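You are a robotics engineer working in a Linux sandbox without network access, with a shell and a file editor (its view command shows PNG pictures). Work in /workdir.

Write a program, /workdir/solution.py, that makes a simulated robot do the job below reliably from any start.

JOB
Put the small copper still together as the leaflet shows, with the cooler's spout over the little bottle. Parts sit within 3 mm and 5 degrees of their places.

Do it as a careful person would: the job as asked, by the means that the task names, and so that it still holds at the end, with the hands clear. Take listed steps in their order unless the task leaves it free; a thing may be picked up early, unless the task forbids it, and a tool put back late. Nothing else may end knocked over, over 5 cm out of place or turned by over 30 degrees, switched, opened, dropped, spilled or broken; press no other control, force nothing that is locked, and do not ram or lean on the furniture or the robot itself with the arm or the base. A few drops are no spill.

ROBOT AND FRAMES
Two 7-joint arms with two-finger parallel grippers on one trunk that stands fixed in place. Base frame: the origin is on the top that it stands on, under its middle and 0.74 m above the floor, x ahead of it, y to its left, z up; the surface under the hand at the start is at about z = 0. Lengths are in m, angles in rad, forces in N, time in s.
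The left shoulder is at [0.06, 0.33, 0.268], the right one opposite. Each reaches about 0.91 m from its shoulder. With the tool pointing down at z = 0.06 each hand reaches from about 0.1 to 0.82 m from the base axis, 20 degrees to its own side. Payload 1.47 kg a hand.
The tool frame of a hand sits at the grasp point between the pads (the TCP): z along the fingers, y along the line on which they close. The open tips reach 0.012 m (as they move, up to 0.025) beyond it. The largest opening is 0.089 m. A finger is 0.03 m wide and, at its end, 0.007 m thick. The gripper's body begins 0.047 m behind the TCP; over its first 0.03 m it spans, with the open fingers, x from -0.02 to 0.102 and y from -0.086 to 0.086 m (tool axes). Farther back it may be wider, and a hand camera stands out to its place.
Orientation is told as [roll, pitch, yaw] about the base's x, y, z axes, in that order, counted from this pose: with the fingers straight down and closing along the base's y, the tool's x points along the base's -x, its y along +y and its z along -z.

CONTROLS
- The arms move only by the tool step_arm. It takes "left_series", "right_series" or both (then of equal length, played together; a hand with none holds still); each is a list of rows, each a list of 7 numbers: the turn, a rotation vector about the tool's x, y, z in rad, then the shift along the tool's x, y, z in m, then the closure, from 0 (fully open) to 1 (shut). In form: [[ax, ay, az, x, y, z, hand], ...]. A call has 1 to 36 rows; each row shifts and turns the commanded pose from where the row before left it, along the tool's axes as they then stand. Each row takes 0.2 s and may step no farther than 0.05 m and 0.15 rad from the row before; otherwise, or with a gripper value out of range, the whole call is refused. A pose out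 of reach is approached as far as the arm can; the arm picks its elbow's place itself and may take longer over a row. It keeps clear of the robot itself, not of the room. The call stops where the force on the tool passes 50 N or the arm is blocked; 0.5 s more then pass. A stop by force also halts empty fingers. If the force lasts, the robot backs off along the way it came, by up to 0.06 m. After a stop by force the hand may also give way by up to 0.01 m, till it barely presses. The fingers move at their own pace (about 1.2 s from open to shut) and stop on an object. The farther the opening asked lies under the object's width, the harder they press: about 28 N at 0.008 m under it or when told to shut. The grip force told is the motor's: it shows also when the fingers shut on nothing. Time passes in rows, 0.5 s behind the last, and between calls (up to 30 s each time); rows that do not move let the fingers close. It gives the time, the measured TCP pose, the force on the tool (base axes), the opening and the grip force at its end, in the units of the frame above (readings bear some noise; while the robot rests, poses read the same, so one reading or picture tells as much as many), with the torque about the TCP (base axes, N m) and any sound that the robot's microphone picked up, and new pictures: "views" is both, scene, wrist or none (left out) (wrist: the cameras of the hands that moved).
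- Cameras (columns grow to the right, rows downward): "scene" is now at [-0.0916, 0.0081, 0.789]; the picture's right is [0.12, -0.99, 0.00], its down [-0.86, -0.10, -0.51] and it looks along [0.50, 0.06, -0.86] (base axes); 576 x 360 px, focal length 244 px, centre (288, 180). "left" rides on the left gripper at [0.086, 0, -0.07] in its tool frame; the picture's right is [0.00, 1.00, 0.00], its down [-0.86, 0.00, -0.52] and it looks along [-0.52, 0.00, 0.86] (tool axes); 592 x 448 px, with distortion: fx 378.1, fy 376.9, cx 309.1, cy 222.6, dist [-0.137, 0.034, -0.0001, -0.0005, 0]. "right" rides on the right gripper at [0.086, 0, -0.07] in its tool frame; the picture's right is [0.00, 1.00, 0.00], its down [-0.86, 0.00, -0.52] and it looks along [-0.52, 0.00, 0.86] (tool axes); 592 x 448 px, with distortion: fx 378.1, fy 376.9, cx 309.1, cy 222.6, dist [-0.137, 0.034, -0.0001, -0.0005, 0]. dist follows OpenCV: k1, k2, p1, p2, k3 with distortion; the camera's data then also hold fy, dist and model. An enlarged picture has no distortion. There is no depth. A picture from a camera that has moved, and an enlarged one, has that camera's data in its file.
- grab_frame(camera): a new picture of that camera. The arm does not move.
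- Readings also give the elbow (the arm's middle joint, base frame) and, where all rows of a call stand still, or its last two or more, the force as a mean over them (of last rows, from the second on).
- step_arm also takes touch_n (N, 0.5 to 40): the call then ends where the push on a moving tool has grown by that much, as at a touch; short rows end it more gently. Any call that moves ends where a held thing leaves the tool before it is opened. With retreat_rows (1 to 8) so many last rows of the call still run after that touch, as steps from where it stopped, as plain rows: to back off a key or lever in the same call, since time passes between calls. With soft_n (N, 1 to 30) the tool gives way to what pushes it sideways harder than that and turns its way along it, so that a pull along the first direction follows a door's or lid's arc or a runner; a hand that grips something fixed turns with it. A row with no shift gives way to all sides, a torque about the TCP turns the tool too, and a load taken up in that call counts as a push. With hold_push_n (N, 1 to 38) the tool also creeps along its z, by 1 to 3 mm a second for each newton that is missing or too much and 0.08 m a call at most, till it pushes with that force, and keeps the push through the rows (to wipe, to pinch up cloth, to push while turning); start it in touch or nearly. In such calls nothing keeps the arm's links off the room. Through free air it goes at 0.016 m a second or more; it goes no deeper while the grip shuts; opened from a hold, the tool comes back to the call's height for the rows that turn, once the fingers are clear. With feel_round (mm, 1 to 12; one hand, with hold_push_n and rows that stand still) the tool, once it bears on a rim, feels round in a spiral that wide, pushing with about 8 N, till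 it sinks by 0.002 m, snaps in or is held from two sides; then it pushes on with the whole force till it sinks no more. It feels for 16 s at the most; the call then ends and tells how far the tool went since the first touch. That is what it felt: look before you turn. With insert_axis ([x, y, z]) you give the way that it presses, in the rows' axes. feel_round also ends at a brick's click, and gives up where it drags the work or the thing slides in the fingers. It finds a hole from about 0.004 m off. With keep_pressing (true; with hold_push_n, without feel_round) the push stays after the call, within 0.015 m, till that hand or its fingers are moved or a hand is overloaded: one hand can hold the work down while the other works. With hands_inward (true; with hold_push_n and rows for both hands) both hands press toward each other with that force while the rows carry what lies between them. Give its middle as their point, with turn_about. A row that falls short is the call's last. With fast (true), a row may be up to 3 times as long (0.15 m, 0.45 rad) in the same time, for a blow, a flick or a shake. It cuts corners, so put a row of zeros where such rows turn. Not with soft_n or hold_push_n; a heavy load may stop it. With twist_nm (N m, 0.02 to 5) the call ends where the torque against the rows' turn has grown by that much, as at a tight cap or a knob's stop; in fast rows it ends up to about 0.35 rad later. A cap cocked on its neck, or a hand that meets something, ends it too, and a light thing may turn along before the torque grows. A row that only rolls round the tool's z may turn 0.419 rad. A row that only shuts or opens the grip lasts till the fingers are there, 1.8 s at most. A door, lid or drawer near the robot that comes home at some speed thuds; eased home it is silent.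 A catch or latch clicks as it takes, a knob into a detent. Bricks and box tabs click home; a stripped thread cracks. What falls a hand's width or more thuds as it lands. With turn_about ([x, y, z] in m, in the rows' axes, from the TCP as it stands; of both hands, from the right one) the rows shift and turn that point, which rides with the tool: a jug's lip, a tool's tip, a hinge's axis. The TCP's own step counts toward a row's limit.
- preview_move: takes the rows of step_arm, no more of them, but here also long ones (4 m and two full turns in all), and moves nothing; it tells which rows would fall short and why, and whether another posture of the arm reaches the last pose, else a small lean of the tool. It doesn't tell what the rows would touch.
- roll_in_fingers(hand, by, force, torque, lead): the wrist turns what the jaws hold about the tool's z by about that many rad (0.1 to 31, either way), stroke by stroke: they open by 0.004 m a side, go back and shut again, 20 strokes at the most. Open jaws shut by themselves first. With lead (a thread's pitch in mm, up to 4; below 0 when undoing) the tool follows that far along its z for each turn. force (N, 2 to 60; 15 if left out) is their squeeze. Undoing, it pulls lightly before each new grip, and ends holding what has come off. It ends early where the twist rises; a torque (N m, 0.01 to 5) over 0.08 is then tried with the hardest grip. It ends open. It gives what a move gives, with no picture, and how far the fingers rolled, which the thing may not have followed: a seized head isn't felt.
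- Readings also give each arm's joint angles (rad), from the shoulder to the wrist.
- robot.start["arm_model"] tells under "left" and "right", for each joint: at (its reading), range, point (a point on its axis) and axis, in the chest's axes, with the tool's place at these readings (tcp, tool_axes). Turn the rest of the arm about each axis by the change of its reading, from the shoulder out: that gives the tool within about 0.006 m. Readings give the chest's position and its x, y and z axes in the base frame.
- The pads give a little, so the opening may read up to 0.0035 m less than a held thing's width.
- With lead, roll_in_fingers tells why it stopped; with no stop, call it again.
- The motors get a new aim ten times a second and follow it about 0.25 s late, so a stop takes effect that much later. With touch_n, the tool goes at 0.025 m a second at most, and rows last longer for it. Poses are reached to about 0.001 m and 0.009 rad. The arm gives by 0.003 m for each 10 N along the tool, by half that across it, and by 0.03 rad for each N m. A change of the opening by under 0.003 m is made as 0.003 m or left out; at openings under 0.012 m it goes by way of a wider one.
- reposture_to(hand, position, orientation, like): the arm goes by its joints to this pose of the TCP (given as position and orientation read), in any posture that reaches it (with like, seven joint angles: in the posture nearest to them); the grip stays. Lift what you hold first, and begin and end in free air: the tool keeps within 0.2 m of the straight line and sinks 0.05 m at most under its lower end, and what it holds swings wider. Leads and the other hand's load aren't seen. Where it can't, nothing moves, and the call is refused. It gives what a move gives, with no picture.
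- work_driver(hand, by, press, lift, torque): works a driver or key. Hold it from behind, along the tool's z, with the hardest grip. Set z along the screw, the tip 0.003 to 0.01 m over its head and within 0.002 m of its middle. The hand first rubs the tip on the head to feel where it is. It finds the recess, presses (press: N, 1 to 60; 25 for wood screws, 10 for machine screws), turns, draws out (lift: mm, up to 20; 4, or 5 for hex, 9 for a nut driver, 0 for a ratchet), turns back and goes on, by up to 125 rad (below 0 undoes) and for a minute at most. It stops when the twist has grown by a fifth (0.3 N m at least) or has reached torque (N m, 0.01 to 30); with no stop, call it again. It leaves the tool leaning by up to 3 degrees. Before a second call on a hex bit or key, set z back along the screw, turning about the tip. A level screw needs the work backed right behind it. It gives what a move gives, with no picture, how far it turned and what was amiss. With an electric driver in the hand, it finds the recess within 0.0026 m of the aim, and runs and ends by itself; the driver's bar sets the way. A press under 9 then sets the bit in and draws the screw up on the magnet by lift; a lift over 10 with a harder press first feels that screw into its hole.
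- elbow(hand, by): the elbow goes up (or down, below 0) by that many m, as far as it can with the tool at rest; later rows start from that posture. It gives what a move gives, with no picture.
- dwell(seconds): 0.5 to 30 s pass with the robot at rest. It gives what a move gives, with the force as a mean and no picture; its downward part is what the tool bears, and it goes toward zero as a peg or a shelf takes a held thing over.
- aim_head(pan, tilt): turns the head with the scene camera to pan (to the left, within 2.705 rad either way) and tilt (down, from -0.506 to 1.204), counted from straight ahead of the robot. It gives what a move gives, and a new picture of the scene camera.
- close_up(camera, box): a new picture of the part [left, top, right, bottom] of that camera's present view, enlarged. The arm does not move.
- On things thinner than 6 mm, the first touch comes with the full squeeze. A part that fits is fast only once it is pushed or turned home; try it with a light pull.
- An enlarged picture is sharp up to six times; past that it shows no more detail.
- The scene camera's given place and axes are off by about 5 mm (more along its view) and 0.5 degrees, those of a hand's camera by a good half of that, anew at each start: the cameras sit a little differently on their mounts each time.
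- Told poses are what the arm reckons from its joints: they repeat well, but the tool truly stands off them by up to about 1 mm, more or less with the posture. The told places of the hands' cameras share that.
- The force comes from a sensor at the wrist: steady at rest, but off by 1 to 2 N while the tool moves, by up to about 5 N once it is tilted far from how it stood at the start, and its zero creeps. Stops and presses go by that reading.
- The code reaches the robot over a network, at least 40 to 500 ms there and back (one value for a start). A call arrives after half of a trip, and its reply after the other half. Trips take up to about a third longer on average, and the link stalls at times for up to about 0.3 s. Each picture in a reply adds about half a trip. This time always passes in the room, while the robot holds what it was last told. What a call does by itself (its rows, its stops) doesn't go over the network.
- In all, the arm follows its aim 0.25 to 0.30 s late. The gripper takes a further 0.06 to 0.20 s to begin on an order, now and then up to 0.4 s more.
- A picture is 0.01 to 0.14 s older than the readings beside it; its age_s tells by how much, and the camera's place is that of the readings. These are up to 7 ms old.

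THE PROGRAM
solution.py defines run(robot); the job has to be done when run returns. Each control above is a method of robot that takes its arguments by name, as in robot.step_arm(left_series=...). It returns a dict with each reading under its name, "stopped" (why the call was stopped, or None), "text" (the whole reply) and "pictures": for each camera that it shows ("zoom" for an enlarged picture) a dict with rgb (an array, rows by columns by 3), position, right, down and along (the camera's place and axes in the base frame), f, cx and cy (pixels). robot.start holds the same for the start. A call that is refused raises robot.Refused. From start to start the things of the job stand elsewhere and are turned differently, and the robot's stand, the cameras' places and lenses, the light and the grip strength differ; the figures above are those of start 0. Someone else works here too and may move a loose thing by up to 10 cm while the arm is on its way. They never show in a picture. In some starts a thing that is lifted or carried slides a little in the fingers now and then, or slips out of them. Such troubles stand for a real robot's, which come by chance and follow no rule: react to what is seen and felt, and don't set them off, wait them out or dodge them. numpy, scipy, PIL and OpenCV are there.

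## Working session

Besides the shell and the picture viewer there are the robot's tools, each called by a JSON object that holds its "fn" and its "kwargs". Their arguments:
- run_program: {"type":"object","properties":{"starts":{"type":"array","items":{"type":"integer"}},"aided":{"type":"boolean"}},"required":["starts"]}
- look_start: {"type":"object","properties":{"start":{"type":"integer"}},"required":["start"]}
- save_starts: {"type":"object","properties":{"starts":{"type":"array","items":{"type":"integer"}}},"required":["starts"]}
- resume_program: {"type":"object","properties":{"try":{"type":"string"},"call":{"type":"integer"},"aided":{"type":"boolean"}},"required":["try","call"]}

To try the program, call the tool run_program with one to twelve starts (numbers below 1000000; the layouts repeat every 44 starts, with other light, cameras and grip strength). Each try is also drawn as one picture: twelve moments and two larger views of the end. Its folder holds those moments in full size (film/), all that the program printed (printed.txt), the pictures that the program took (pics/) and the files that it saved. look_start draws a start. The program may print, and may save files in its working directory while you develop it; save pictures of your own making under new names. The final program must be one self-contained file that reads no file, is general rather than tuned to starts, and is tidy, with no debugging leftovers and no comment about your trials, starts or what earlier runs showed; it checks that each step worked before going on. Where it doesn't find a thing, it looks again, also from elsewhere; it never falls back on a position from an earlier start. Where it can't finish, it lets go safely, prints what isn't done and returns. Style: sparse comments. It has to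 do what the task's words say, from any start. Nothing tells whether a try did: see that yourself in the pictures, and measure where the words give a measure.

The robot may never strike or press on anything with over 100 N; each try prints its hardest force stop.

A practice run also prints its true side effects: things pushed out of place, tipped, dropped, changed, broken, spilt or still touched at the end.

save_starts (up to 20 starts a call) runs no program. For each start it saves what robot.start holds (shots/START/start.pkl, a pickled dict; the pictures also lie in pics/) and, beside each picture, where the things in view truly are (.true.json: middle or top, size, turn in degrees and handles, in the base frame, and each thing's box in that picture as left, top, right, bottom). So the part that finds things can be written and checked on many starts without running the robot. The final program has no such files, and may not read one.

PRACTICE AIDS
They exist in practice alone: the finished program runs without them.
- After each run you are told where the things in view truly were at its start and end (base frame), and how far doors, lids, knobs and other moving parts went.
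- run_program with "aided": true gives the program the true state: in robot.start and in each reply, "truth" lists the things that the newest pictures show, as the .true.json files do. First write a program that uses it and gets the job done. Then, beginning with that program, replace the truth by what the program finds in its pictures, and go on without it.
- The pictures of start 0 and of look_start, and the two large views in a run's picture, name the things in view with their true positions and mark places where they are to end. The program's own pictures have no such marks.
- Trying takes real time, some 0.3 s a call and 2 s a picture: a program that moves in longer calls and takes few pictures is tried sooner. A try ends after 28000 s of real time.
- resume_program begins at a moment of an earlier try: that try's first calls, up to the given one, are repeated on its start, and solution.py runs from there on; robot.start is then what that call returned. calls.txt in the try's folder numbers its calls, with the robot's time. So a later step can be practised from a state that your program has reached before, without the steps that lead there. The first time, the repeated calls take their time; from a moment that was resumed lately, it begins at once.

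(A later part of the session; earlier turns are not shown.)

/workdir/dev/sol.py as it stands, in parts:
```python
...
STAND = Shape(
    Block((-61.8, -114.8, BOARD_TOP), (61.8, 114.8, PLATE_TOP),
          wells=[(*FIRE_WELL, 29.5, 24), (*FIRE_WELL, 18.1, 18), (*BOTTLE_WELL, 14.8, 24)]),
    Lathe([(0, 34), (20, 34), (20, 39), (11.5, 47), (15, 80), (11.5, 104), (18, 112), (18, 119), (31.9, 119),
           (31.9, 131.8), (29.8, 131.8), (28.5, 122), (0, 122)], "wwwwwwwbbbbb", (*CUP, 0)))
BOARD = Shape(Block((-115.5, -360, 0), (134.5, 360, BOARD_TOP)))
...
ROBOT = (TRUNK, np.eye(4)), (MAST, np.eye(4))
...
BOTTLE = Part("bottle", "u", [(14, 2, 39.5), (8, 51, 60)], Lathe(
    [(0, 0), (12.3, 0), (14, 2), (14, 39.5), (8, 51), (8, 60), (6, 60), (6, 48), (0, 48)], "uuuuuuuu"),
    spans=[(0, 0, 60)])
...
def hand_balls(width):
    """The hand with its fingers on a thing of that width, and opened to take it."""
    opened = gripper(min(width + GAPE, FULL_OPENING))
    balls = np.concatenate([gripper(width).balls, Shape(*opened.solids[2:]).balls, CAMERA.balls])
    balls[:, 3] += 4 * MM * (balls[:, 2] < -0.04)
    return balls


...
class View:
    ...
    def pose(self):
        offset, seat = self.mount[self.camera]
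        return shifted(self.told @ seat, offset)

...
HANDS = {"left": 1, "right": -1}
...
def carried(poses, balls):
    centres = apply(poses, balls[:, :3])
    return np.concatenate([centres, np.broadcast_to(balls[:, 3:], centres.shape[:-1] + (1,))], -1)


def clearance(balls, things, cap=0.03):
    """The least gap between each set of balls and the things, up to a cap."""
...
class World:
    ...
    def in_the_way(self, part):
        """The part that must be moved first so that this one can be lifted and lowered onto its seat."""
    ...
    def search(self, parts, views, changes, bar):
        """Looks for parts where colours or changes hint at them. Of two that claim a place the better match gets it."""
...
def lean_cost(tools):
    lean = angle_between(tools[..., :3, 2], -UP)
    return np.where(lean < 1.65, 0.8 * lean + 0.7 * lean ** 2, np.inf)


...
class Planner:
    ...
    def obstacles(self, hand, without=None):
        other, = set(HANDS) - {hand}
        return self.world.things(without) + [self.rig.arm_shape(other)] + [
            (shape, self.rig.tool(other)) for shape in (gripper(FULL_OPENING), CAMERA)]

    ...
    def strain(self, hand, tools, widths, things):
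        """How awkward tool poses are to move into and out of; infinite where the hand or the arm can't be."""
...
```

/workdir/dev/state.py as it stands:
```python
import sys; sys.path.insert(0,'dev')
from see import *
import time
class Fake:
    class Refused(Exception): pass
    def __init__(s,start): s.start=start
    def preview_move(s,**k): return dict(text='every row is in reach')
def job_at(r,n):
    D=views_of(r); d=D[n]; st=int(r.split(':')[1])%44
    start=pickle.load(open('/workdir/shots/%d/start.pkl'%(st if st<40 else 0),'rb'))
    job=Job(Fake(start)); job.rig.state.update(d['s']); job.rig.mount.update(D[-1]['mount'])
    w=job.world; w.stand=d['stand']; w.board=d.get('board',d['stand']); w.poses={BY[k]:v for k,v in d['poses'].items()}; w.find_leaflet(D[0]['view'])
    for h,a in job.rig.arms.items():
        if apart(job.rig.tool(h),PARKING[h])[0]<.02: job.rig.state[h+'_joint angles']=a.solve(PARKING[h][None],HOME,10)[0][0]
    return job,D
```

{"fn": "run_program", "kwargs": {"starts": [27,32,33,35,36,37,44,45], "aided": true}}

```text
start 27: the program ran to its end; ended at 511 s after 253 calls; force stops 0; side effects: none; picture: runs/023_start27/film.png
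truly, at the start (base frame, m): spirit burner middle [0.469, 0.206, 0.034], turned -149.0 degrees; fire drum middle [0.241, 0.438, 0.04], turned -93.0 degrees; copper boiler middle [0.474, 0.3, 0.054], turned 91.0 degrees; brass lavender column middle [0.275, 0.287, 0.038], turned -47.0 degrees; copper onion head middle [0.155, -0.019, 0.024], turned -58.0 degrees; little bottle middle [0.242, -0.092, 0.042], turned -72.0 degrees; copper cooler middle [0.305, -0.221, 0.06], turned -67.0 degrees; swan neck pipe middle [0.44, -0.135, 0.061], turned -90.0 degrees; still stand middle [0.355, 0.115, 0.072], turned -90.0 degrees; still board middle [0.365, 0.115, 0.032], turned -90.0 degrees; still leaflet middle [0.632, -0.156, 0.133], turned -89.0 degrees
truly, at the end (base frame, m): spirit burner middle [0.361, 0.175, 0.04], turned -148.0 degrees; fire drum middle [0.361, 0.174, 0.052], turned -101.0 degrees; copper boiler middle [0.361, 0.174, 0.112], turned 88.0 degrees; brass lavender column middle [0.361, 0.175, 0.168], turned 0.0 degrees; copper onion head middle [0.361, 0.176, 0.219], turned 66.0 degrees; little bottle middle [0.319, 0.045, 0.054], turned -68.0 degrees; copper cooler middle [0.361, 0.045, 0.17], turned -90.0 degrees; swan neck pipe middle [0.37, 0.111, 0.251], turned -83.0 degrees
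truly, parts that move: fruit cabinet fifth third drawer slides from 0 (shut) to 296 (open) mm: 0 at the start, 0 to 0 on the way, 0 at the end; egg timer dial turns from 0 (shut) to 300 (open) degrees: 0 at the start, 0 to 0 on the way, 0 at the end
The still is assembled.

start 32: the program ran to its end; ended at 517 s after 280 calls; force stops 0; side effects: none; picture: runs/023_start32/film.png
truly, at the start (base frame, m): spirit burner middle [0.25, 0.311, 0.034], turned -10.0 degrees; fire drum middle [0.255, 0.411, 0.04], turned -73.0 degrees; copper boiler middle [0.514, 0.375, 0.048], turned 162.0 degrees; brass lavender column middle [0.394, 0.4, 0.038], turned -156.0 degrees; copper onion head middle [0.244, 0.102, 0.049], turned -85.0 degrees; little bottle middle [0.294, -0.098, 0.042], turned -84.0 degrees; copper cooler middle [0.314, -0.211, 0.06], turned -107.0 degrees; swan neck pipe middle [0.44, -0.135, 0.061], turned -90.0 degrees; still stand middle [0.355, 0.115, 0.072], turned -90.0 degrees; still leaflet middle [0.621, -0.181, 0.133], turned -92.0 degrees; still board middle [0.365, 0.115, 0.032], turned -90.0 degrees
truly, at the end (base frame, m): fire drum middle [0.359, 0.175, 0.052], turned -71.0 degrees; copper boiler middle [0.36, 0.174, 0.112], turned -166.0 degrees; brass lavender column middle [0.36, 0.174, 0.168], turned -156.0 degrees; copper onion head middle [0.36, 0.174, 0.219], turned -82.0 degrees; little bottle middle [0.32, 0.045, 0.054], turned -82.0 degrees; copper cooler middle [0.361, 0.045, 0.17], turned -89.0 degrees; swan neck pipe middle [0.37, 0.109, 0.251], turned -83.0 degrees
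truly, parts that move: fruit cabinet fifth third drawer slides from 0 (shut) to 296 (open) mm: 0 at the start, 0 to 0 on the way, 0 at the end; egg timer dial turns from 0 (shut) to 300 (open) degrees: 0 at the start, 0 to 0 on the way, 0 at the end
The still is assembled.

start 33: the program ran to its end; ended at 767 s after 380 calls; force stops 0; side effects: none; picture: runs/023_start33/film.png
truly, at the start (base frame, m): fire drum middle [0.248, 0.506, 0.04], turned -135.0 degrees; copper boiler middle [0.336, 0.402, 0.054], turned -95.0 degrees; brass lavender column middle [0.458, 0.479, 0.033], turned 126.0 degrees; copper onion head middle [0.117, 0.109, 0.029], turned 93.0 degrees; little bottle middle [0.27, -0.082, 0.042], turned -52.0 degrees; copper cooler middle [0.263, -0.15, 0.06], turned -90.0 degrees; swan neck pipe middle [0.39, -0.085, 0.061], turned -90.0 degrees; still stand middle [0.305, 0.165, 0.072], turned -90.0 degrees; still board middle [0.315, 0.165, 0.032], turned -90.0 degrees; still leaflet middle [0.567, -0.082, 0.133], turned -89.0 degrees
truly, at the end (base frame, m): fire drum middle [0.31, 0.225, 0.052], turned 174.0 degrees; copper boiler middle [0.311, 0.225, 0.112], turned -124.0 degrees; brass lavender column middle [0.311, 0.224, 0.168], turned -16.0 degrees; copper onion head middle [0.311, 0.225, 0.219], turned 82.0 degrees; little bottle middle [0.269, 0.095, 0.054], turned 57.0 degrees; copper cooler middle [0.308, 0.095, 0.17], turned -90.0 degrees; swan neck pipe middle [0.318, 0.159, 0.251], turned -83.0 degrees
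truly, parts that move: fruit cabinet fifth third drawer slides from 0 (shut) to 296 (open) mm: 0 at the start, 0 to 0 on the way, 0 at the end; egg timer dial turns from 0 (shut) to 300 (open) degrees: 0 at the start, 0 to 0 on the way, 0 at the end
The still is assembled.

start 35: the program ran to its end; ended at 590 s after 305 calls; force stops 0; side effects: none; picture: runs/023_start35/film.png
truly, at the start (base frame, m): spirit burner middle [0.255, 0.088, 0.034], turned 169.0 degrees; fire drum middle [0.252, 0.318, 0.04], turned -179.0 degrees; copper boiler middle [0.42, 0.255, 0.054], turned -90.0 degrees; brass lavender column middle [0.327, 0.281, 0.038], turned 80.0 degrees; copper onion head middle [0.305, -0.105, 0.049], turned -90.0 degrees; little bottle middle [0.197, -0.187, 0.03], turned 109.0 degrees; copper cooler middle [0.313, -0.25, 0.06], turned -90.0 degrees; swan neck pipe middle [0.44, -0.185, 0.061], turned -90.0 degrees; still stand middle [0.355, 0.065, 0.072], turned -90.0 degrees; still board middle [0.365, 0.065, 0.032], turned -90.0 degrees; still leaflet middle [0.61, -0.173, 0.133], turned -91.0 degrees
truly, at the end (base frame, m): spirit burner middle [0.36, 0.125, 0.04], turned 172.0 degrees; fire drum middle [0.361, 0.125, 0.052], turned 159.0 degrees; copper boiler middle [0.362, 0.125, 0.112], turned -83.0 degrees; brass lavender column middle [0.361, 0.124, 0.168], turned 74.0 degrees; copper onion head middle [0.361, 0.124, 0.219], turned -95.0 degrees; little bottle middle [0.272, -0.011, 0.036], turned 21.0 degrees; copper cooler middle [0.313, -0.25, 0.06], turned -90.0 degrees; swan neck pipe middle [0.44, -0.185, 0.061], turned -90.0 degrees
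truly, parts that move: fruit cabinet fifth third drawer slides from 0 (shut) to 296 (open) mm: 0 at the start, 0 to 0 on the way, 0 at the end
Stopped: the bottle won't go into place. Not in place: bottle, cooler, pipe.

start 36: the program ran to its end; ended at 891 s after 449 calls; force stops 0; side effects: none; picture: runs/023_start36/film.png
truly, at the start (base frame, m): spirit burner middle [0.202, 0.061, 0.034], turned -107.0 degrees; fire drum middle [0.199, 0.302, 0.04], turned 79.0 degrees; copper boiler middle [0.37, 0.205, 0.054], turned -90.0 degrees; brass lavender column middle [0.436, 0.3, 0.038], turned -107.0 degrees; copper onion head middle [0.238, -0.164, 0.049], turned -1.0 degrees; little bottle middle [0.205, -0.242, 0.042], turned -171.0 degrees; copper cooler middle [0.295, -0.251, 0.06], turned 116.0 degrees; swan neck pipe middle [0.39, -0.235, 0.061], turned -90.0 degrees; still leaflet middle [0.578, -0.271, 0.133], turned -91.0 degrees; still stand middle [0.305, 0.015, 0.072], turned -90.0 degrees; still board middle [0.315, 0.015, 0.032], turned -90.0 degrees
truly, at the end (base frame, m): fire drum middle [0.31, 0.075, 0.052], turned 63.0 degrees; copper boiler middle [0.31, 0.074, 0.112], turned -86.0 degrees; brass lavender column middle [0.31, 0.074, 0.168], turned -108.0 degrees; copper onion head middle [0.311, 0.074, 0.219], turned -9.0 degrees; little bottle middle [0.269, -0.055, 0.054], turned -93.0 degrees; copper cooler middle [0.31, -0.055, 0.17], turned -91.0 degrees; swan neck pipe middle [0.318, 0.01, 0.251], turned -83.0 degrees
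truly, parts that move: fruit cabinet fifth third drawer slides from 0 (shut) to 296 (open) mm: 0 at the start, 0 to 0 on the way, 0 at the end
The still is assembled.

start 37: the program ran to its end; ended at 533 s after 277 calls; force stops 0; side effects: none; picture: runs/023_start37/film.png
truly, at the start (base frame, m): spirit burner middle [0.322, 0.43, 0.034], turned 100.0 degrees; copper boiler middle [0.435, 0.449, 0.054], turned 60.0 degrees; brass lavender column middle [0.325, 0.335, 0.038], turned -157.0 degrees; copper onion head middle [0.246, 0.271, 0.049], turned -92.0 degrees; little bottle middle [0.193, -0.053, 0.014], turned 90.0 degrees; copper cooler middle [0.313, -0.15, 0.06], turned -90.0 degrees; swan neck pipe middle [0.44, -0.085, 0.061], turned -90.0 degrees; still stand middle [0.355, 0.165, 0.072], turned -90.0 degrees; still board middle [0.365, 0.165, 0.032], turned -90.0 degrees; still leaflet middle [0.622, -0.166, 0.133], turned -89.0 degrees
truly, at the end (base frame, m): spirit burner middle [0.361, 0.226, 0.04], turned 100.0 degrees; fire drum middle [0.36, 0.225, 0.052], turned -55.0 degrees; copper boiler middle [0.36, 0.224, 0.112], turned 58.0 degrees; brass lavender column middle [0.359, 0.224, 0.168], turned -161.0 degrees; copper onion head middle [0.36, 0.224, 0.219], turned -32.0 degrees; little bottle middle [0.32, 0.096, 0.054], turned 139.0 degrees; copper cooler middle [0.361, 0.095, 0.17], turned -91.0 degrees; swan neck pipe middle [0.368, 0.16, 0.251], turned -83.0 degrees
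truly, parts that move: fruit cabinet fifth third drawer slides from 0 (shut) to 296 (open) mm: 0 at the start, 0 to 0 on the way, 0 at the end
The still is assembled.

start 44: the program ran to its end; ended at 750 s after 385 calls; force stops 0; side effects: none; picture: runs/023_start44/film.png
truly, at the start (base frame, m): spirit burner middle [0.528, 0.315, 0.017], turned 97.0 degrees; fire drum middle [0.223, 0.342, 0.035], turned 36.0 degrees; copper boiler middle [0.512, 0.156, 0.048], turned -85.0 degrees; brass lavender column middle [0.477, 0.056, 0.038], turned 112.0 degrees; copper onion head middle [0.328, -0.201, 0.049], turned 138.0 degrees; little bottle middle [0.2, -0.256, 0.014], turned 87.0 degrees; copper cooler middle [0.313, -0.3, 0.06], turned -90.0 degrees; swan neck pipe middle [0.44, -0.235, 0.061], turned -90.0 degrees; still stand middle [0.355, 0.015, 0.072], turned -90.0 degrees; still board middle [0.365, 0.015, 0.032], turned -90.0 degrees; still leaflet middle [0.619, -0.303, 0.133], turned -88.0 degrees
truly, at the end (base frame, m): spirit burner middle [0.361, 0.075, 0.04], turned 5.0 degrees; fire drum middle [0.36, 0.075, 0.052], turned -107.0 degrees; copper boiler middle [0.36, 0.074, 0.112], turned -75.0 degrees; brass lavender column middle [0.36, 0.074, 0.168], turned 111.0 degrees; copper onion head middle [0.36, 0.074, 0.219], turned 128.0 degrees; little bottle middle [0.318, -0.055, 0.054], turned -48.0 degrees; copper cooler middle [0.361, -0.055, 0.17], turned -91.0 degrees; swan neck pipe middle [0.369, 0.009, 0.251], turned -83.0 degrees
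truly, parts that move: fruit cabinet fifth third drawer slides from 0 (shut) to 296 (open) mm: 0 at the start, 0 to 0 on the way, 0 at the end
The still is assembled.

start 45: the program ran to its end; ended at 1304 s after 553 calls; force stops 0; side effects: al bottle broken; picture: runs/023_start45/film.png
truly, at the start (base frame, m): spirit burner middle [0.267, 0.168, 0.034], turned 146.0 degrees; fire drum middle [0.27, 0.266, 0.04], turned -84.0 degrees; copper boiler middle [0.477, 0.077, 0.054], turned 91.0 degrees; brass lavender column middle [0.48, 0.26, 0.038], turned 145.0 degrees; copper onion head middle [0.152, -0.208, 0.024], turned 64.0 degrees; little bottle middle [0.2, -0.294, 0.014], turned 88.0 degrees; copper cooler middle [0.346, -0.332, 0.06], turned 40.0 degrees; swan neck pipe middle [0.44, -0.285, 0.061], turned -90.0 degrees; still leaflet middle [0.63, -0.307, 0.133], turned -88.0 degrees; still stand middle [0.355, -0.035, 0.072], turned -90.0 degrees; still board middle [0.365, -0.035, 0.032], turned -90.0 degrees
truly, at the end (base frame, m): spirit burner middle [0.361, 0.025, 0.04], turned 140.0 degrees; fire drum middle [0.36, 0.025, 0.052], turned -77.0 degrees; copper boiler middle [0.36, 0.025, 0.112], turned 83.0 degrees; brass lavender column middle [0.361, 0.025, 0.168], turned 151.0 degrees; copper onion head middle [0.361, 0.026, 0.219], turned 170.0 degrees; copper cooler middle [0.346, -0.332, 0.06], turned 40.0 degrees; swan neck pipe middle [0.44, -0.285, 0.061], turned -90.0 degrees
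truly, parts that move: fruit cabinet fifth third drawer slides from 0 (shut) to 296 (open) mm: 0 at the start, 0 to 0 on the way, 0 at the end
Stopped: the bottle won't go into place. Not in place: bottle, cooler, pipe.
```

```bash
cd /workdir; grep -vE "^ *[0-9]+ +[0-9]+     (repost)" runs/023_start35/log.txt | grep -v TOUCH | cut -c1-200 | awk '/PLAN bottle/{f=1} f' | head -60
```

```text
 573 127 PLAN bottle 16s l w28 c1.6 pick (196 -184 47) lean 15 to 117 cam -63 place (316 -5 71) lean 15 to 180 cam -0
 573 128     grip l 36 ->35.2 F [-0.1  0.1  0.3]
 579 129     ELBOW miss 337 room 60 [113.1 244.1 548.2] [ 0.7  0.2  0.6  2.3 -0.3  0.5  0.5]
 579 129     go l 28  (187 -167 120) lean 15 to 117 cam -63 off [ 2.2 -0.9  1.9] mm [-0.2  0.   0.1] deg F [-0.3  0.2  0.6] w35.2 
 581 130   refine #39 bottle sup 0.58 0.62 (196.8 -186.8 0.0) tilt 0.0 to -44 moved [-0.4  0.4  0. ] mm [0. 0. 0.] deg  |err [-0.2  0.2  0. ] tilt 0 yaw 109.0
 582 131     grip l 48 ->48.4 F [-0.3  0.3  0.4]
 583 132     go l 1  (188 -169 110) lean 15 to 117 cam -63 off [-0.   0.5 -0.2] mm [-0.2  0.   0.1] deg F [-0.2  0.2  0.4] w48.4 
 585 133     go l 2 {'touch_n': 5} (195 -184 47) lean 15 to 117 cam -63 off [ 0.2 -0.4 -0.4] mm [ 0.3 -0.1  0. ] deg F [-0.3  0.3  0.7] w48.4 
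 587 134     grip l 0 ->27.6 F [-0.3  0.3  0.8]
 588 135     go l 1  (196 -184 77) lean 15 to 117 cam -63 off [-0.2  1.   0.5] mm [0. 0. 0.] deg F [-0.5  0.4  0.1] w27.6 
 592 136     go l 14  (316 -5 101) lean 15 to 180 cam -0 off [ 0.  -1.3  0.6] mm [ 0.1 -0.2 -0.2] deg F [-0.1  0.2  0.1] w27.6 
 595 138   gauge #40 bottle sup 0.37 in tool [-12.9  -1.3   2. ] mm [ 0.9 -6.6  0.2] deg  |err [-8.4  0.6 -5.9] tilt 0 yaw 173.0
 595 138   seat [ 0.1 -0.1  0. ] mm [0. 0. 0.] deg
 596 139     go l 1  (322 -5 107) lean 22 to 178 cam 0 off [ 0.1  0.7 -0.3] mm [-0.2  0.2  0.3] deg F [-0.3  0.   0.3] w27.6 
 598 140     go l 1 {'touch_n': 5} (322 -5 96) lean 22 to 178 cam 0 off [ 0.2 -0.9 -0.3] mm [-0.2  0.2 -0.2] deg F [0.  0.2 0.2] w27.6 
 602 141     go l 17 {'touch_n': 4} (322 -5 71) lean 22 to 178 cam 0 off [0.5 0.7 8.9] mm [ 0.3 -0.2 -0.1] deg F [-0.3 -0.3  1.1] w27.6 SHORT
 602 141   lower 2.9 [0.5 0.7 2.9] mm [ 0.3 -0.2 -0.1] deg F [-0.3 -0.3  1.1]
 604 142     grip l 48 ->47.6 F [ 0.  -0.2  0.7]
 606 143     go l 2 {'touch_n': 12} (294 -4 150) lean 22 to 178 cam -0 off [-0.4 -0.5 -0.3] mm [-0.  -0.1  0. ] deg F [-0.2  0.1  0.7] w47.6 
 611 145     go l 23  (280 550 400) lean 0 to -180 cam -94 off [-1.6 -0.2  0.1] mm [-0.1  0.1  0.3] deg F [ 0.1 -0.1  0.6] w47.6 
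 614 147   refine #42 bottle sup 0.31 0.11 (320.6 -4.9 24.0) tilt 0.0 to -107 moved [ 0.7 -0.9 -2.9] mm [-0.3  0.2 -0. ] deg  |err [48.6  6.1 18. ] tilt 125 yaw 21.0
 614 147 PUT bottle True misfit 0.51 [1.5 0.  0. ] mm [ 0.  -0.  59.9] deg
 618 149     go l 13  (300 237 419) lean 14 to 90 cam -90 off [ 0.1 -0.1  0.2] mm [ 0.1 -0.1  0.1] deg F [-0.4  0.3  0.4] w47.6 
 623 151     go l 16  (396 56 361) lean 14 to 172 cam -8 off [-0.6  0.4  0.4] mm [-0.1 -0.  -0. ] deg F [0.  0.  0.5] w47.6 
 627 153     go l 16  (330 -2 361) lean 14 to 90 cam -90 off [ 0.3 -0.5 -0.2] mm [-0.1  0.1  0. ] deg F [-0.2  0.2  0.4] w47.6 
 631 155     go l 17  (263 65 361) lean 14 to -0 cam 180 off [0.1 0.2 0.2] mm [0.  0.2 0. ] deg F [0.  0.2 0.4] w47.6 
 636 157     go l 18  (280 550 400) lean 0 to -180 cam -94 off [-0.3  0.2  0.6] mm [ 0.2 -0.   0.1] deg F [0.  0.  0.5] w47.6 
 640 159     go r 14  (300 -194 419) lean 14 to -90 cam 90 off [ 0.2  0.5 -0.4] mm [-0.1  0.3  0. ] deg F [0.1 0.2 0.5] w78.0 
 645 161     go r 16  (396 75 361) lean 14 to -172 cam 8 off [ 0.6 -0.   0.7] mm [ 0.1 -0.2  0.1] deg F [0.1 0.2 0.6] w78.0 
 649 163     go r 16  (330 132 361) lean 14 to -90 cam 90 off [ 0.2 -0.2  0.5] mm [ 0.  -0.   0.1] deg F [0.3 0.  0.7] w78.0 
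 654 165     go r 17  (263 65 361) lean 14 to -0 cam 180 off [-0.4  0.4 -0.4] mm [-0.2 -0.1 -0.1] deg F [ 0.2 -0.2  0.1] w78.0 
 660 167     go r 21  (280 -550 400) lean 0 to -180 cam 94 off [-1.2 -0.6 -2.4] mm [ 0.1  0.2 -0.1] deg F [0.1 0.2 0.2] w78.0 
 663 168 search ['bottle'] views [44, 45, 46, 47, 48, 49, 50, 51, 52]
 670 168   found bottle (296.3 -11.6 53.8) tilt 126.8 to 180 score 0.89  |err [ 0.3 -0.4 -0.2] tilt 125 yaw 21.0
 670 168 stock STAND 0.62 0.4 pipe 0.91 cool 1.07 bott 0.41 head 0.84 | undone 3
 701 168 PLAN bottle 31s False
 719 170     go l 13  (300 237 419) lean 14 to 90 cam -90 off [-0.4  0.6  1.1] mm [-0.2  0.  -0.1] deg F [-0.3  0.1  0.3] w47.6 
 724 172     go l 16  (396 56 361) lean 14 to 172 cam -8 off [ 0.2 -0.2 -0.5] mm [-0.  -0.  -0.2] deg F [ 0.1 -0.1  0.3] w47.6 
 728 174     go l 16  (330 -2 361) lean 14 to 90 cam -90 off [ 0.1 -0.2  0.1] mm [ 0.1 -0.   0.1] deg F [-0.2  0.   0.3] w47.6 
 733 176     go l 17  (263 65 361) lean 14 to -0 cam 180 off [-0.2  0.3  0.2] mm [-0.   0.1  0.2] deg F [ 0.1 -0.1  0.1] w47.6 
 738 178     go l 18  (280 550 400) lean 0 to -180 cam -94 off [ 0.5 -0.1 -1.1] mm [-0.  -0.3 -0.1] deg F [-0.1  0.1  0.2] w47.6 
 741 179     go r 14  (300 -194 419) lean 14 to -90 cam 90 off [-0.7  0.  -0.1] mm [ 0.1 -0.1 -0.1] deg F [0.2 0.4 0.7] w78.0 
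 745 181     go r 16  (396 75 361) lean 14 to -172 cam 8 off [-0.4  0.6 -0.8] mm [-0.1 -0.   0.2] deg F [0.1 0.6 0.5] w78.0 
 749 183     go r 16  (330 132 361) lean 14 to -90 cam 90 off [ 0.4 -0.5  0.2] mm [-0.1 -0.   0.2] deg F [0.2 0.3 0.6] w78.0 
 754 185     go r 17  (263 65 361) lean 14 to -0 cam 180 off [-0.3  0.6  0.2] mm [ 0.3 -0.  -0.3] deg F [0.1 0.4 0.3] w78.0 
 762 187     ELBOW miss 21 room 60 [ -34.9 -580.9  397.1] [-2.1  1.3  2.5  1.9 -0.8  2.2 -1.4]
 762 187     go r 21  (280 -550 400) lean 0 to -180 cam 94 off [ 0.5 -0.9  2.3] mm [-0.2  0.3  0.3] deg F [0.  0.5 0.3] w78.0 
 768 188 search ['bottle'] views [53, 54, 55, 56, 57, 58, 59, 60, 61]
 773 188   found bottle (296.4 -11.6 53.6) tilt 126.5 to 179 score 0.90  |err [ 0.3 -0.3 -0.3] tilt 125 yaw 21.0
 773 188 stock STAND 0.62 0.4 pipe 0.91 cool 1.08 head 0.85 | undone 3
 793 188 PLAN bottle 20s False
 818 190     go l 13  (300 237 419) lean 14 to 90 cam -90 off [ 0.3 -0.5  0.6] mm [-0.1  0.3  0. ] deg F [-0.2  0.   0.5] w47.6 
 822 192     go l 16  (396 56 361) lean 14 to 172 cam -8 off [-0.4  0.2  0. ] mm [-0.1  0.  -0. ] deg F [0.1 0.  0.2] w47.6 
 828 194     go l 16  (330 -2 361) lean 14 to 90 cam -90 off [ 0.5 -0.3 -0.1] mm [ 0.1 -0.2 -0. ] deg F [0.  0.1 0.3] w47.6 
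 834 196     go l 17  (263 65 361) lean 14 to -0 cam 180 off [-0.5  0.9  0.2] mm [-0.1  0.1  0.2] deg F [ 0.2 -0.3  0.2] w47.6 
 840 198     go l 18  (280 550 400) lean 0 to -180 cam -94 off [ 1.2 -0.2  0.7] mm [ 0.3  0.1 -0.2] deg F [0.2 0.1 0.1] w47.6 
 846 200     go r 14  (300 -194 419) lean 14 to -90 cam 90 off [-1.9 -0.4 -0.3] mm [-0.1 -0.2  0.4] deg F [0.2 0.6 0.8] w78.0 
 853 202     ELBOW miss 21 room 60 [  35.1 -231.9  548.1] [-0.8 -0.3  1.5  1.7  0.2  1.3  0.6]
 853 202     go r 16  (396 75 361) lean 14 to -172 cam 8 off [ 0.4 -0.6  1.1] mm [ 0.1  0.1 -0.3] deg F [-0.1  0.5  0.9] w78.0 
 858 204     go r 16  (330 132 361) lean 14 to -90 cam 90 off [ 0.2  0.4 -0.9] mm [ 0.3 -0.3  0.1] deg F [0.2 0.6 0.5] w78.0 
```

```bash
cd /workdir; grep -vE "^ *[0-9]+ +[0-9]+     (repost)" runs/023_start45/log.txt | grep -v TOUCH | cut -c1-200 | awk '/PLAN bottle/{f=1} f' | head -45; grep -iE "thud|sound|heard|broke" runs/023_start45/calls.txt runs/023_start45/printed.txt | head
```

```text
 893 151 PLAN bottle 48s l w28 c7.5 pick (210 -292 34) lean 14 to 20 cam 178 place (519 364 34) lean 14 to 110 cam -92 STAGING bottle
 895 152     grip l 36 ->36.5 F [0.  0.5 0.4]
 900 153     go l 31  (226 -286 107) lean 14 to 20 cam 178 off [ 2.8 -0.9  2.6] mm [-0.3  0.   0.3] deg F [0.  0.3 0.6] w36.5 
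 901 154   refine #45 bottle sup 0.79 0.65 (230.4 -294.8 15.7) tilt 93.2 to 178 moved [-0.4 -0.5  1. ] mm [ 0.  -1.1 -1. ] deg  |err [ 0.4 -0.   0. ] tilt 90 yaw 88.0
 903 155     grip l 48 ->48.4 F [0.  0.3 0.5]
 904 156     go l 1  (222 -287 98) lean 13 to 21 cam 177 off [ 0.4  0.2 -0.5] mm [ 0.1  0.2 -0.1] deg F [0.1 0.4 0.5] w48.4 
 907 157     go l 2 {'touch_n': 5} (209 -292 35) lean 13 to 21 cam 177 off [-0.4 -0.4  0.8] mm [ 0.1 -0.4 -0.1] deg F [0.3 0.6 0.9] w48.4 
 909 158     grip l 0 ->27.5 F [0.1 0.1 0.5]
 911 159     go l 1  (208 -293 65) lean 12 to 21 cam 177 off [ 0.6 -0.6 -0.1] mm [0. 0. 0.] deg F [0.2 0.4 0.4] w27.5 
 920 160     go l 27  (519 364 64) lean 14 to 110 cam -92 off [-0.2  1.2 -3. ] mm [-0.2  0.3 -0.2] deg F [-0.3 -0.2  0.4] w28.1 
 925 162   gauge #46 bottle sup 0.63 in tool [-0.9  0.1  2.4] mm [ 0.   3.  -0.2] deg  |err [ 0.3 -0.2 -0. ] tilt 88 yaw 180.0
 928 163     go l 1 {'touch_n': 5} (519 363 66) lean 11 to 116 cam -92 off [-0.2 -0.1  0.1] mm [ 0.2 -0.1  0.4] deg F [-0.2  0.1  0.3] w28.1 
 929 164     grip l 0 ->28.1 F [-0.2  0.1  0.5]
 938 165     go l 44 {'touch_n': 4} (519 362 0) lean 11 to 117 cam -92 off [ 0.3  0.3 35.8] mm [0. 0. 0.] deg F [-0.2  0.1  1.5] w28.1 SHORT
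 939 166     grip l 48 ->47.6 F [0.  0.3 1.3]
 942 167     go l 2 {'touch_n': 12} (512 375 109) lean 11 to 117 cam -92 off [ 0.8  0.8 -0.1] mm [0. 0. 0.] deg F [-0.2  0.   0.5] w47.6 
 950 169     go l 18  (280 550 400) lean 0 to -180 cam -94 off [ 0.   0.4 -0.2] mm [ 0.   0.  -0.1] deg F [0.1 0.1 0.8] w47.6 
 953 171   refine #48 bottle sup 0.50 0.65 (521.3 387.1 13.6) tilt 90.0 to -91 moved [ 0.3  1.7 -1.6] mm [-2.1  0.  -0.3] deg  |err [-0.   1.1 -0.4] tilt 90 yaw 179.0
 953 171 PUT bottle True misfit 168.55 [202.1 491.9 -10.4] mm [ 66.3 -73.4  72.7] deg
 954 172 stock STAND 0.56 0.6 pipe 0.93 cool 1.03 bott 1.10 head 0.71 | undone 3
 959 172 PLAN bottle 5s l w28 c5.4 pick (519 344 31) lean 45 to -96 cam 95 place (307 -92 68) lean 45 to 135 cam 135
 960 173     grip l 36 ->35.7 F [0.  0.3 0.8]
 968 174     go l 32  (514 291 84) lean 45 to -96 cam 95 off [ 1.2  0.4 -0. ] mm [ 0.1 -0.   0.2] deg F [0.3 0.  1.3] w35.7 
 969 175   refine #51 bottle sup 0.72 0.56 (521.5 385.9 14.0) tilt 90.1 to -90 moved [ 0.2 -1.3  0.4] mm [ 0. -0.  0.] deg  |err [ 0.2 -0.1 -0. ] tilt 90 yaw 179.0
 971 176     grip l 36 ->35.7 F [ 0.4 -0.1  1.1]
 972 177     go l 1  (515 296 77) lean 45 to -96 cam 95 off [ 0.3 -0.4 -0.5] mm [-0.  -0.1  0.1] deg F [0.3 0.1 1.3] w35.7 
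 976 178     go l 2 {'touch_n': 5} (519 342 31) lean 45 to -96 cam 95 off [-0.6 -0.2 -0. ] mm [-0.  -0.1 -0. ] deg F [ 0.1 -0.2  1.3] w35.7 
 977 179     grip l 0 ->27.5 F [ 0.  -0.2  1.3]
 979 180     go l 1  (519 342 62) lean 45 to -96 cam 95 off [ 0.5  1.1 -0.3] mm [0. 0. 0.] deg F [0.3 0.4 0.7] w27.5 
 984 181       STOP step_arm stopped in row 8 (left hand): the held thing left the tool
 984 181     go l 46  (307 -92 98) lean 45 to 135 cam 135 off [124.7 402.6 -25.8] mm [ 85.   19.7 -78.9] deg F [0.  0.5 0.9] w0.0 SHORT
 984 181   TRAVEL FAILED left (307 -92 98) lean 45 to 135 cam 135 [-0.8  0.2  1.2  2.5 -1.   1.   2. ]
 986 182     grip l 0 ->0.0 F [0.2 0.2 1. ]
 988 183     grip l 0 ->0.0 F [0.2 0.2 1. ]
 990 184       NOTE heard: crash
 990 184     grip l 48 ->48.1 F [0.2 0.2 1. ]
 994 185     go l 2 {'touch_n': 12} (420 267 132) lean 36 to -106 cam 42 off [-0.9 -0.3  0.3] mm [ 0. -0.  0.] deg F [0.3 0.  0.8] w48.1 
1007 187     go l 25  (280 550 400) lean 0 to -180 cam -94 off [ 1.5  0.5 -0.4] mm [ 0.   0.1 -0.1] deg F [-0.2  0.2  0.9] w48.1 
1007 187 PUT bottle False misfit inf lost
1013 189     go l 14  (300 204 419) lean 14 to 90 cam -90 off [-0.8 -0.   0.6] mm [-0.1 -0.1 -0.2] deg F [0.1 0.3 0.8] w48.1 
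1019 191     go l 16  (396 -44 361) lean 14 to 172 cam -8 off [ 1.   0.4 -0.6] mm [0.2 0.  0. ] deg F [0.2 0.2 0.8] w48.1 
1025 193     go l 16  (330 -102 361) lean 14 to 90 cam -90 off [ 0.4  0.2 -0.3] mm [0.  0.2 0. ] deg F [0.3 0.3 0.7] w48.1 
1032 195     go l 17  (263 -35 361) lean 14 to -0 cam 180 off [ 0.3  0.1 -0.5] mm [ 0.2 -0.2 -0.3] deg F [0.2 0.4 0.8] w48.1 
1039 197     go l 20  (280 550 400) lean 0 to -180 cam -94 off [-3.4  0.2 -1.3] mm [0.  0.2 0.2] deg F [0.3 0.1 0.7] w48.1 
1046 199     go r 14  (300 -227 419) lean 14 to -90 cam 90 off [-0.4  0.1 -0.5] mm [-0.  -0.2 -0.2] deg F [ 0.1 -0.6 -0.4] w77.1 
```

```bash
cd /workdir; export OMP_NUM_THREADS=1 OPENBLAS_NUM_THREADS=1; python3 dev/see.py 023:35 40 41 42 43 && cp /tmp/a.png /tmp/b.png; python3 dev/see.py 023:35 40 41 46 48 -r -w
```

```text
(no output)
```

View /tmp/b.png

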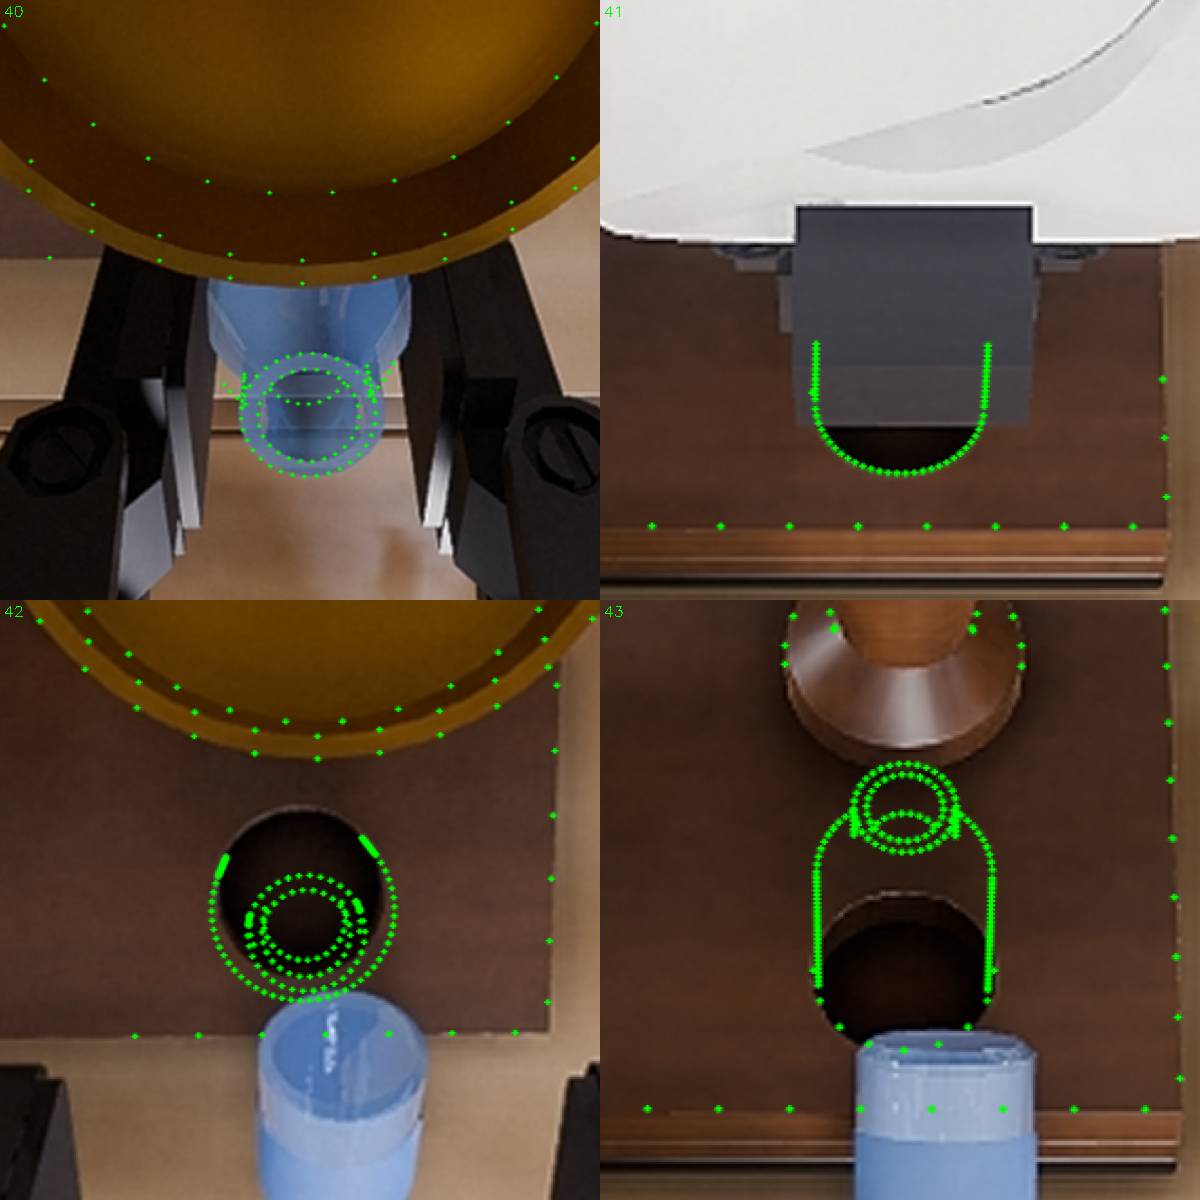

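View /tmp/a.png

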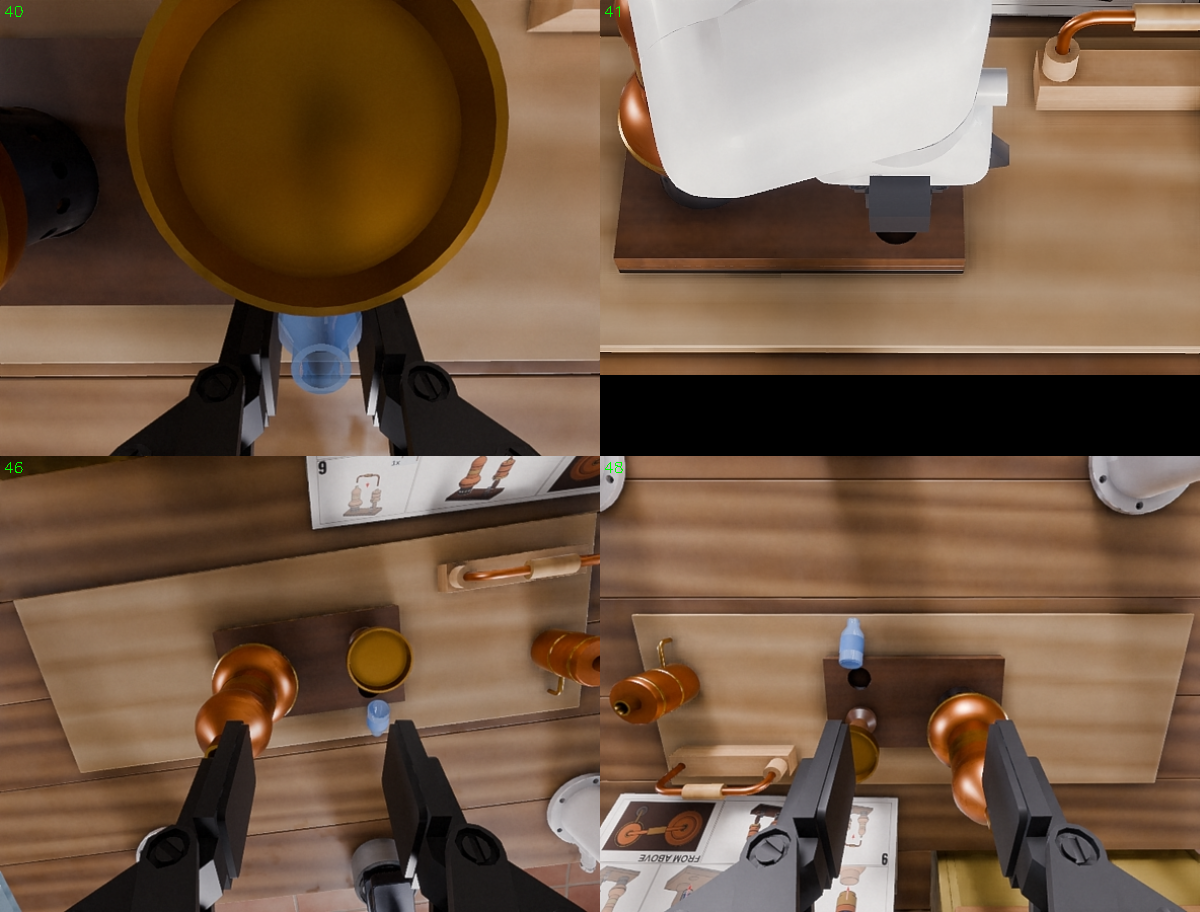

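```bash
cd /workdir; export OMP_NUM_THREADS=1 OPENBLAS_NUM_THREADS=1; cat dev/plan4.py; grep -E "PLAN|preview" runs/023_start35/log.txt | tail -12 | cut -c1-250; cat > /tmp/p.py <<'EOF'
import sys; sys.path.insert(0,'dev')
from state import *
job,D=job_at('023:35',44); w=job.world; P=job.planner
V=[d['view'] for d in D[44:53]]
w.poses.pop(BOTTLE,None); w.search([BOTTLE],V,[],1.2); pose=w.poses[BOTTLE]; print(pose)
print('blocker',w.in_the_way(BOTTLE))
for name,ways in (('g',grasps),('x',crosswise_grasps)):
    held,widths,costs,side=ways(BOTTLE); picks=pose@held
    ok=np.isfinite(costs+lean_cost(picks))
    for hand in HANDS:
        s=P.strain(hand,picks[ok],widths[ok],P.obstacles(hand,BOTTLE)); print(name,hand,ok.sum(),np.isfinite(s).sum(),np.sort(s+(costs+lean_cost(picks))[ok])[:5])
    for nm,things in (('stand',[(STAND,w.stand)]),('board',[(BOARD,w.board)]),('robot',list(ROBOT)),('all',P.obstacles('left',BOTTLE))):
        g=np.array([clearance(carried(t,hand_balls(x)),things) for t,x in zip(picks[ok],widths[ok])]); print('  ',nm,(g>1.5e-3).sum(),g.max())
EOF
python3 /tmp/p.py
```

```text
import sys; sys.path.insert(0,'dev')
from state import *
def _t(T): return '(%.0f %.0f %.0f) lean %.0f to %.0f cam %.0f'%(*T[:3,3]*1e3,np.degrees(angle_between(T[:3,2],-UP)),np.degrees(heading(-T[:3,2])),np.degrees(heading(T[:3,0])))
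job,D=job_at(sys.argv[1],int(sys.argv[2])); part=BY[sys.argv[3]]; P=job.planner
o=Planner.rehearse; t0=time.time()
def reh(s,tr):
    r=o(s,tr); pick=s.world.poses[tr.part]@tr.grasp
    print('%3.0f'%(time.time()-t0),tr.hand[0],'w%.0f c%.1f'%(tr.width*1e3,tr.cost),_t(pick),'->',_t(tr.goal@tr.grasp),'OK' if r[0] is not None else 'PLACE' if r[1] else 'PICK',flush=True); return r
Planner.rehearse=reh
oc=Planner.choose
def ch(s,part,goals,*a,**k):
    print('%3.0f'%(time.time()-t0),'choose',len(goals)); return oc(s,part,goals,*a,**k)
Planner.choose=ch
r=P.plan(part); print(bool(r),time.time()-t0)
 256  25 PLAN burner 33s l w10 c2.2 pick (255 88 64) lean 0 to -121 cam 28 place (360 125 70) lean 0 to -180 cam 30
 321  46 PLAN drum 7s r w58 c2.1 pick (253 313 57) lean 15 to -83 cam 97 place (358 120 69) lean 15 to -105 cam 75
 380  66 PLAN boiler 2s l w53 c0.8 pick (420 256 95) lean 0 to -60 cam 39 place (360 125 153) lean 0 to -180 cam 45
 443  86 PLAN column 5s l w53 c1.4 pick (327 281 57) lean 0 to -88 cam 35 place (360 125 187) lean 0 to -180 cam 30
 510 107 PLAN head 6s l w18 c1.3 pick (305 -105 95) lean 0 to -172 cam -176 place (360 125 265) lean 0 to -180 cam 180
 573 127 PLAN bottle 16s l w28 c1.6 pick (196 -184 47) lean 15 to 117 cam -63 place (316 -5 71) lean 15 to 180 cam -0
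 701 168 PLAN bottle 31s False
 793 188 PLAN bottle 20s False
 898 209 PLAN bottle 18s False
[[-0.6 -0.2 -0.8  0.3]
 [-0.4  0.9  0.  -0. ]
 [ 0.7  0.3 -0.6  0.1]
 [ 0.   0.   0.   1. ]]
blocker None
g left 3776 98 [1.1 1.2 1.2 1.2 1.3]
g right 3776 99 [1.1 1.2 1.2 1.2 1.3]
   stand 709 0.03
   board 1440 0.0238415075966048
   robot 3770 0.03
   all 202 0.012981648413709277
x left 72 0 [inf inf inf inf inf]
x right 72 0 [inf inf inf inf inf]
   stand 58 0.019892421324390033
   board 0 0.0007052934625215376
   robot 72 0.03
   all 0 0.0007052934625215376
```

```bash
cd /workdir; sed -n '176,192p' runs/023_start45/calls.txt | cut -c1-200; ls runs/023_start45 runs/023_start45/film
```

```text
176 411.9 s step_arm
177 415.3 s step_arm
178 417.5 s step_arm
179 418.5 s step_arm
180 419.3 s preview_move
181 425.6 s step_arm
182 425.9 s close_up
183 426.4 s close_up
184 428.3 s step_arm
185 429.6 s step_arm
186 433.5 s step_arm
187 435.0 s step_arm
188 438.8 s step_arm
189 439.1 s close_up
190 451.6 s step_arm
191 458.2 s reposture_to
192 458.6 s close_up
runs/023_start45:
calls.txt
film
film.png
log.txt
pics
printed.txt
solution.py
views.pkl

runs/023_start45/film:
00_0s.png
01_32s.png
02_64s.png
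03_133s.png
04_196s.png
05_280s.png
06_458s.png
07_631s.png
08_831s.png
09_973s.png
10_1146s.png
11_1304s.png
```

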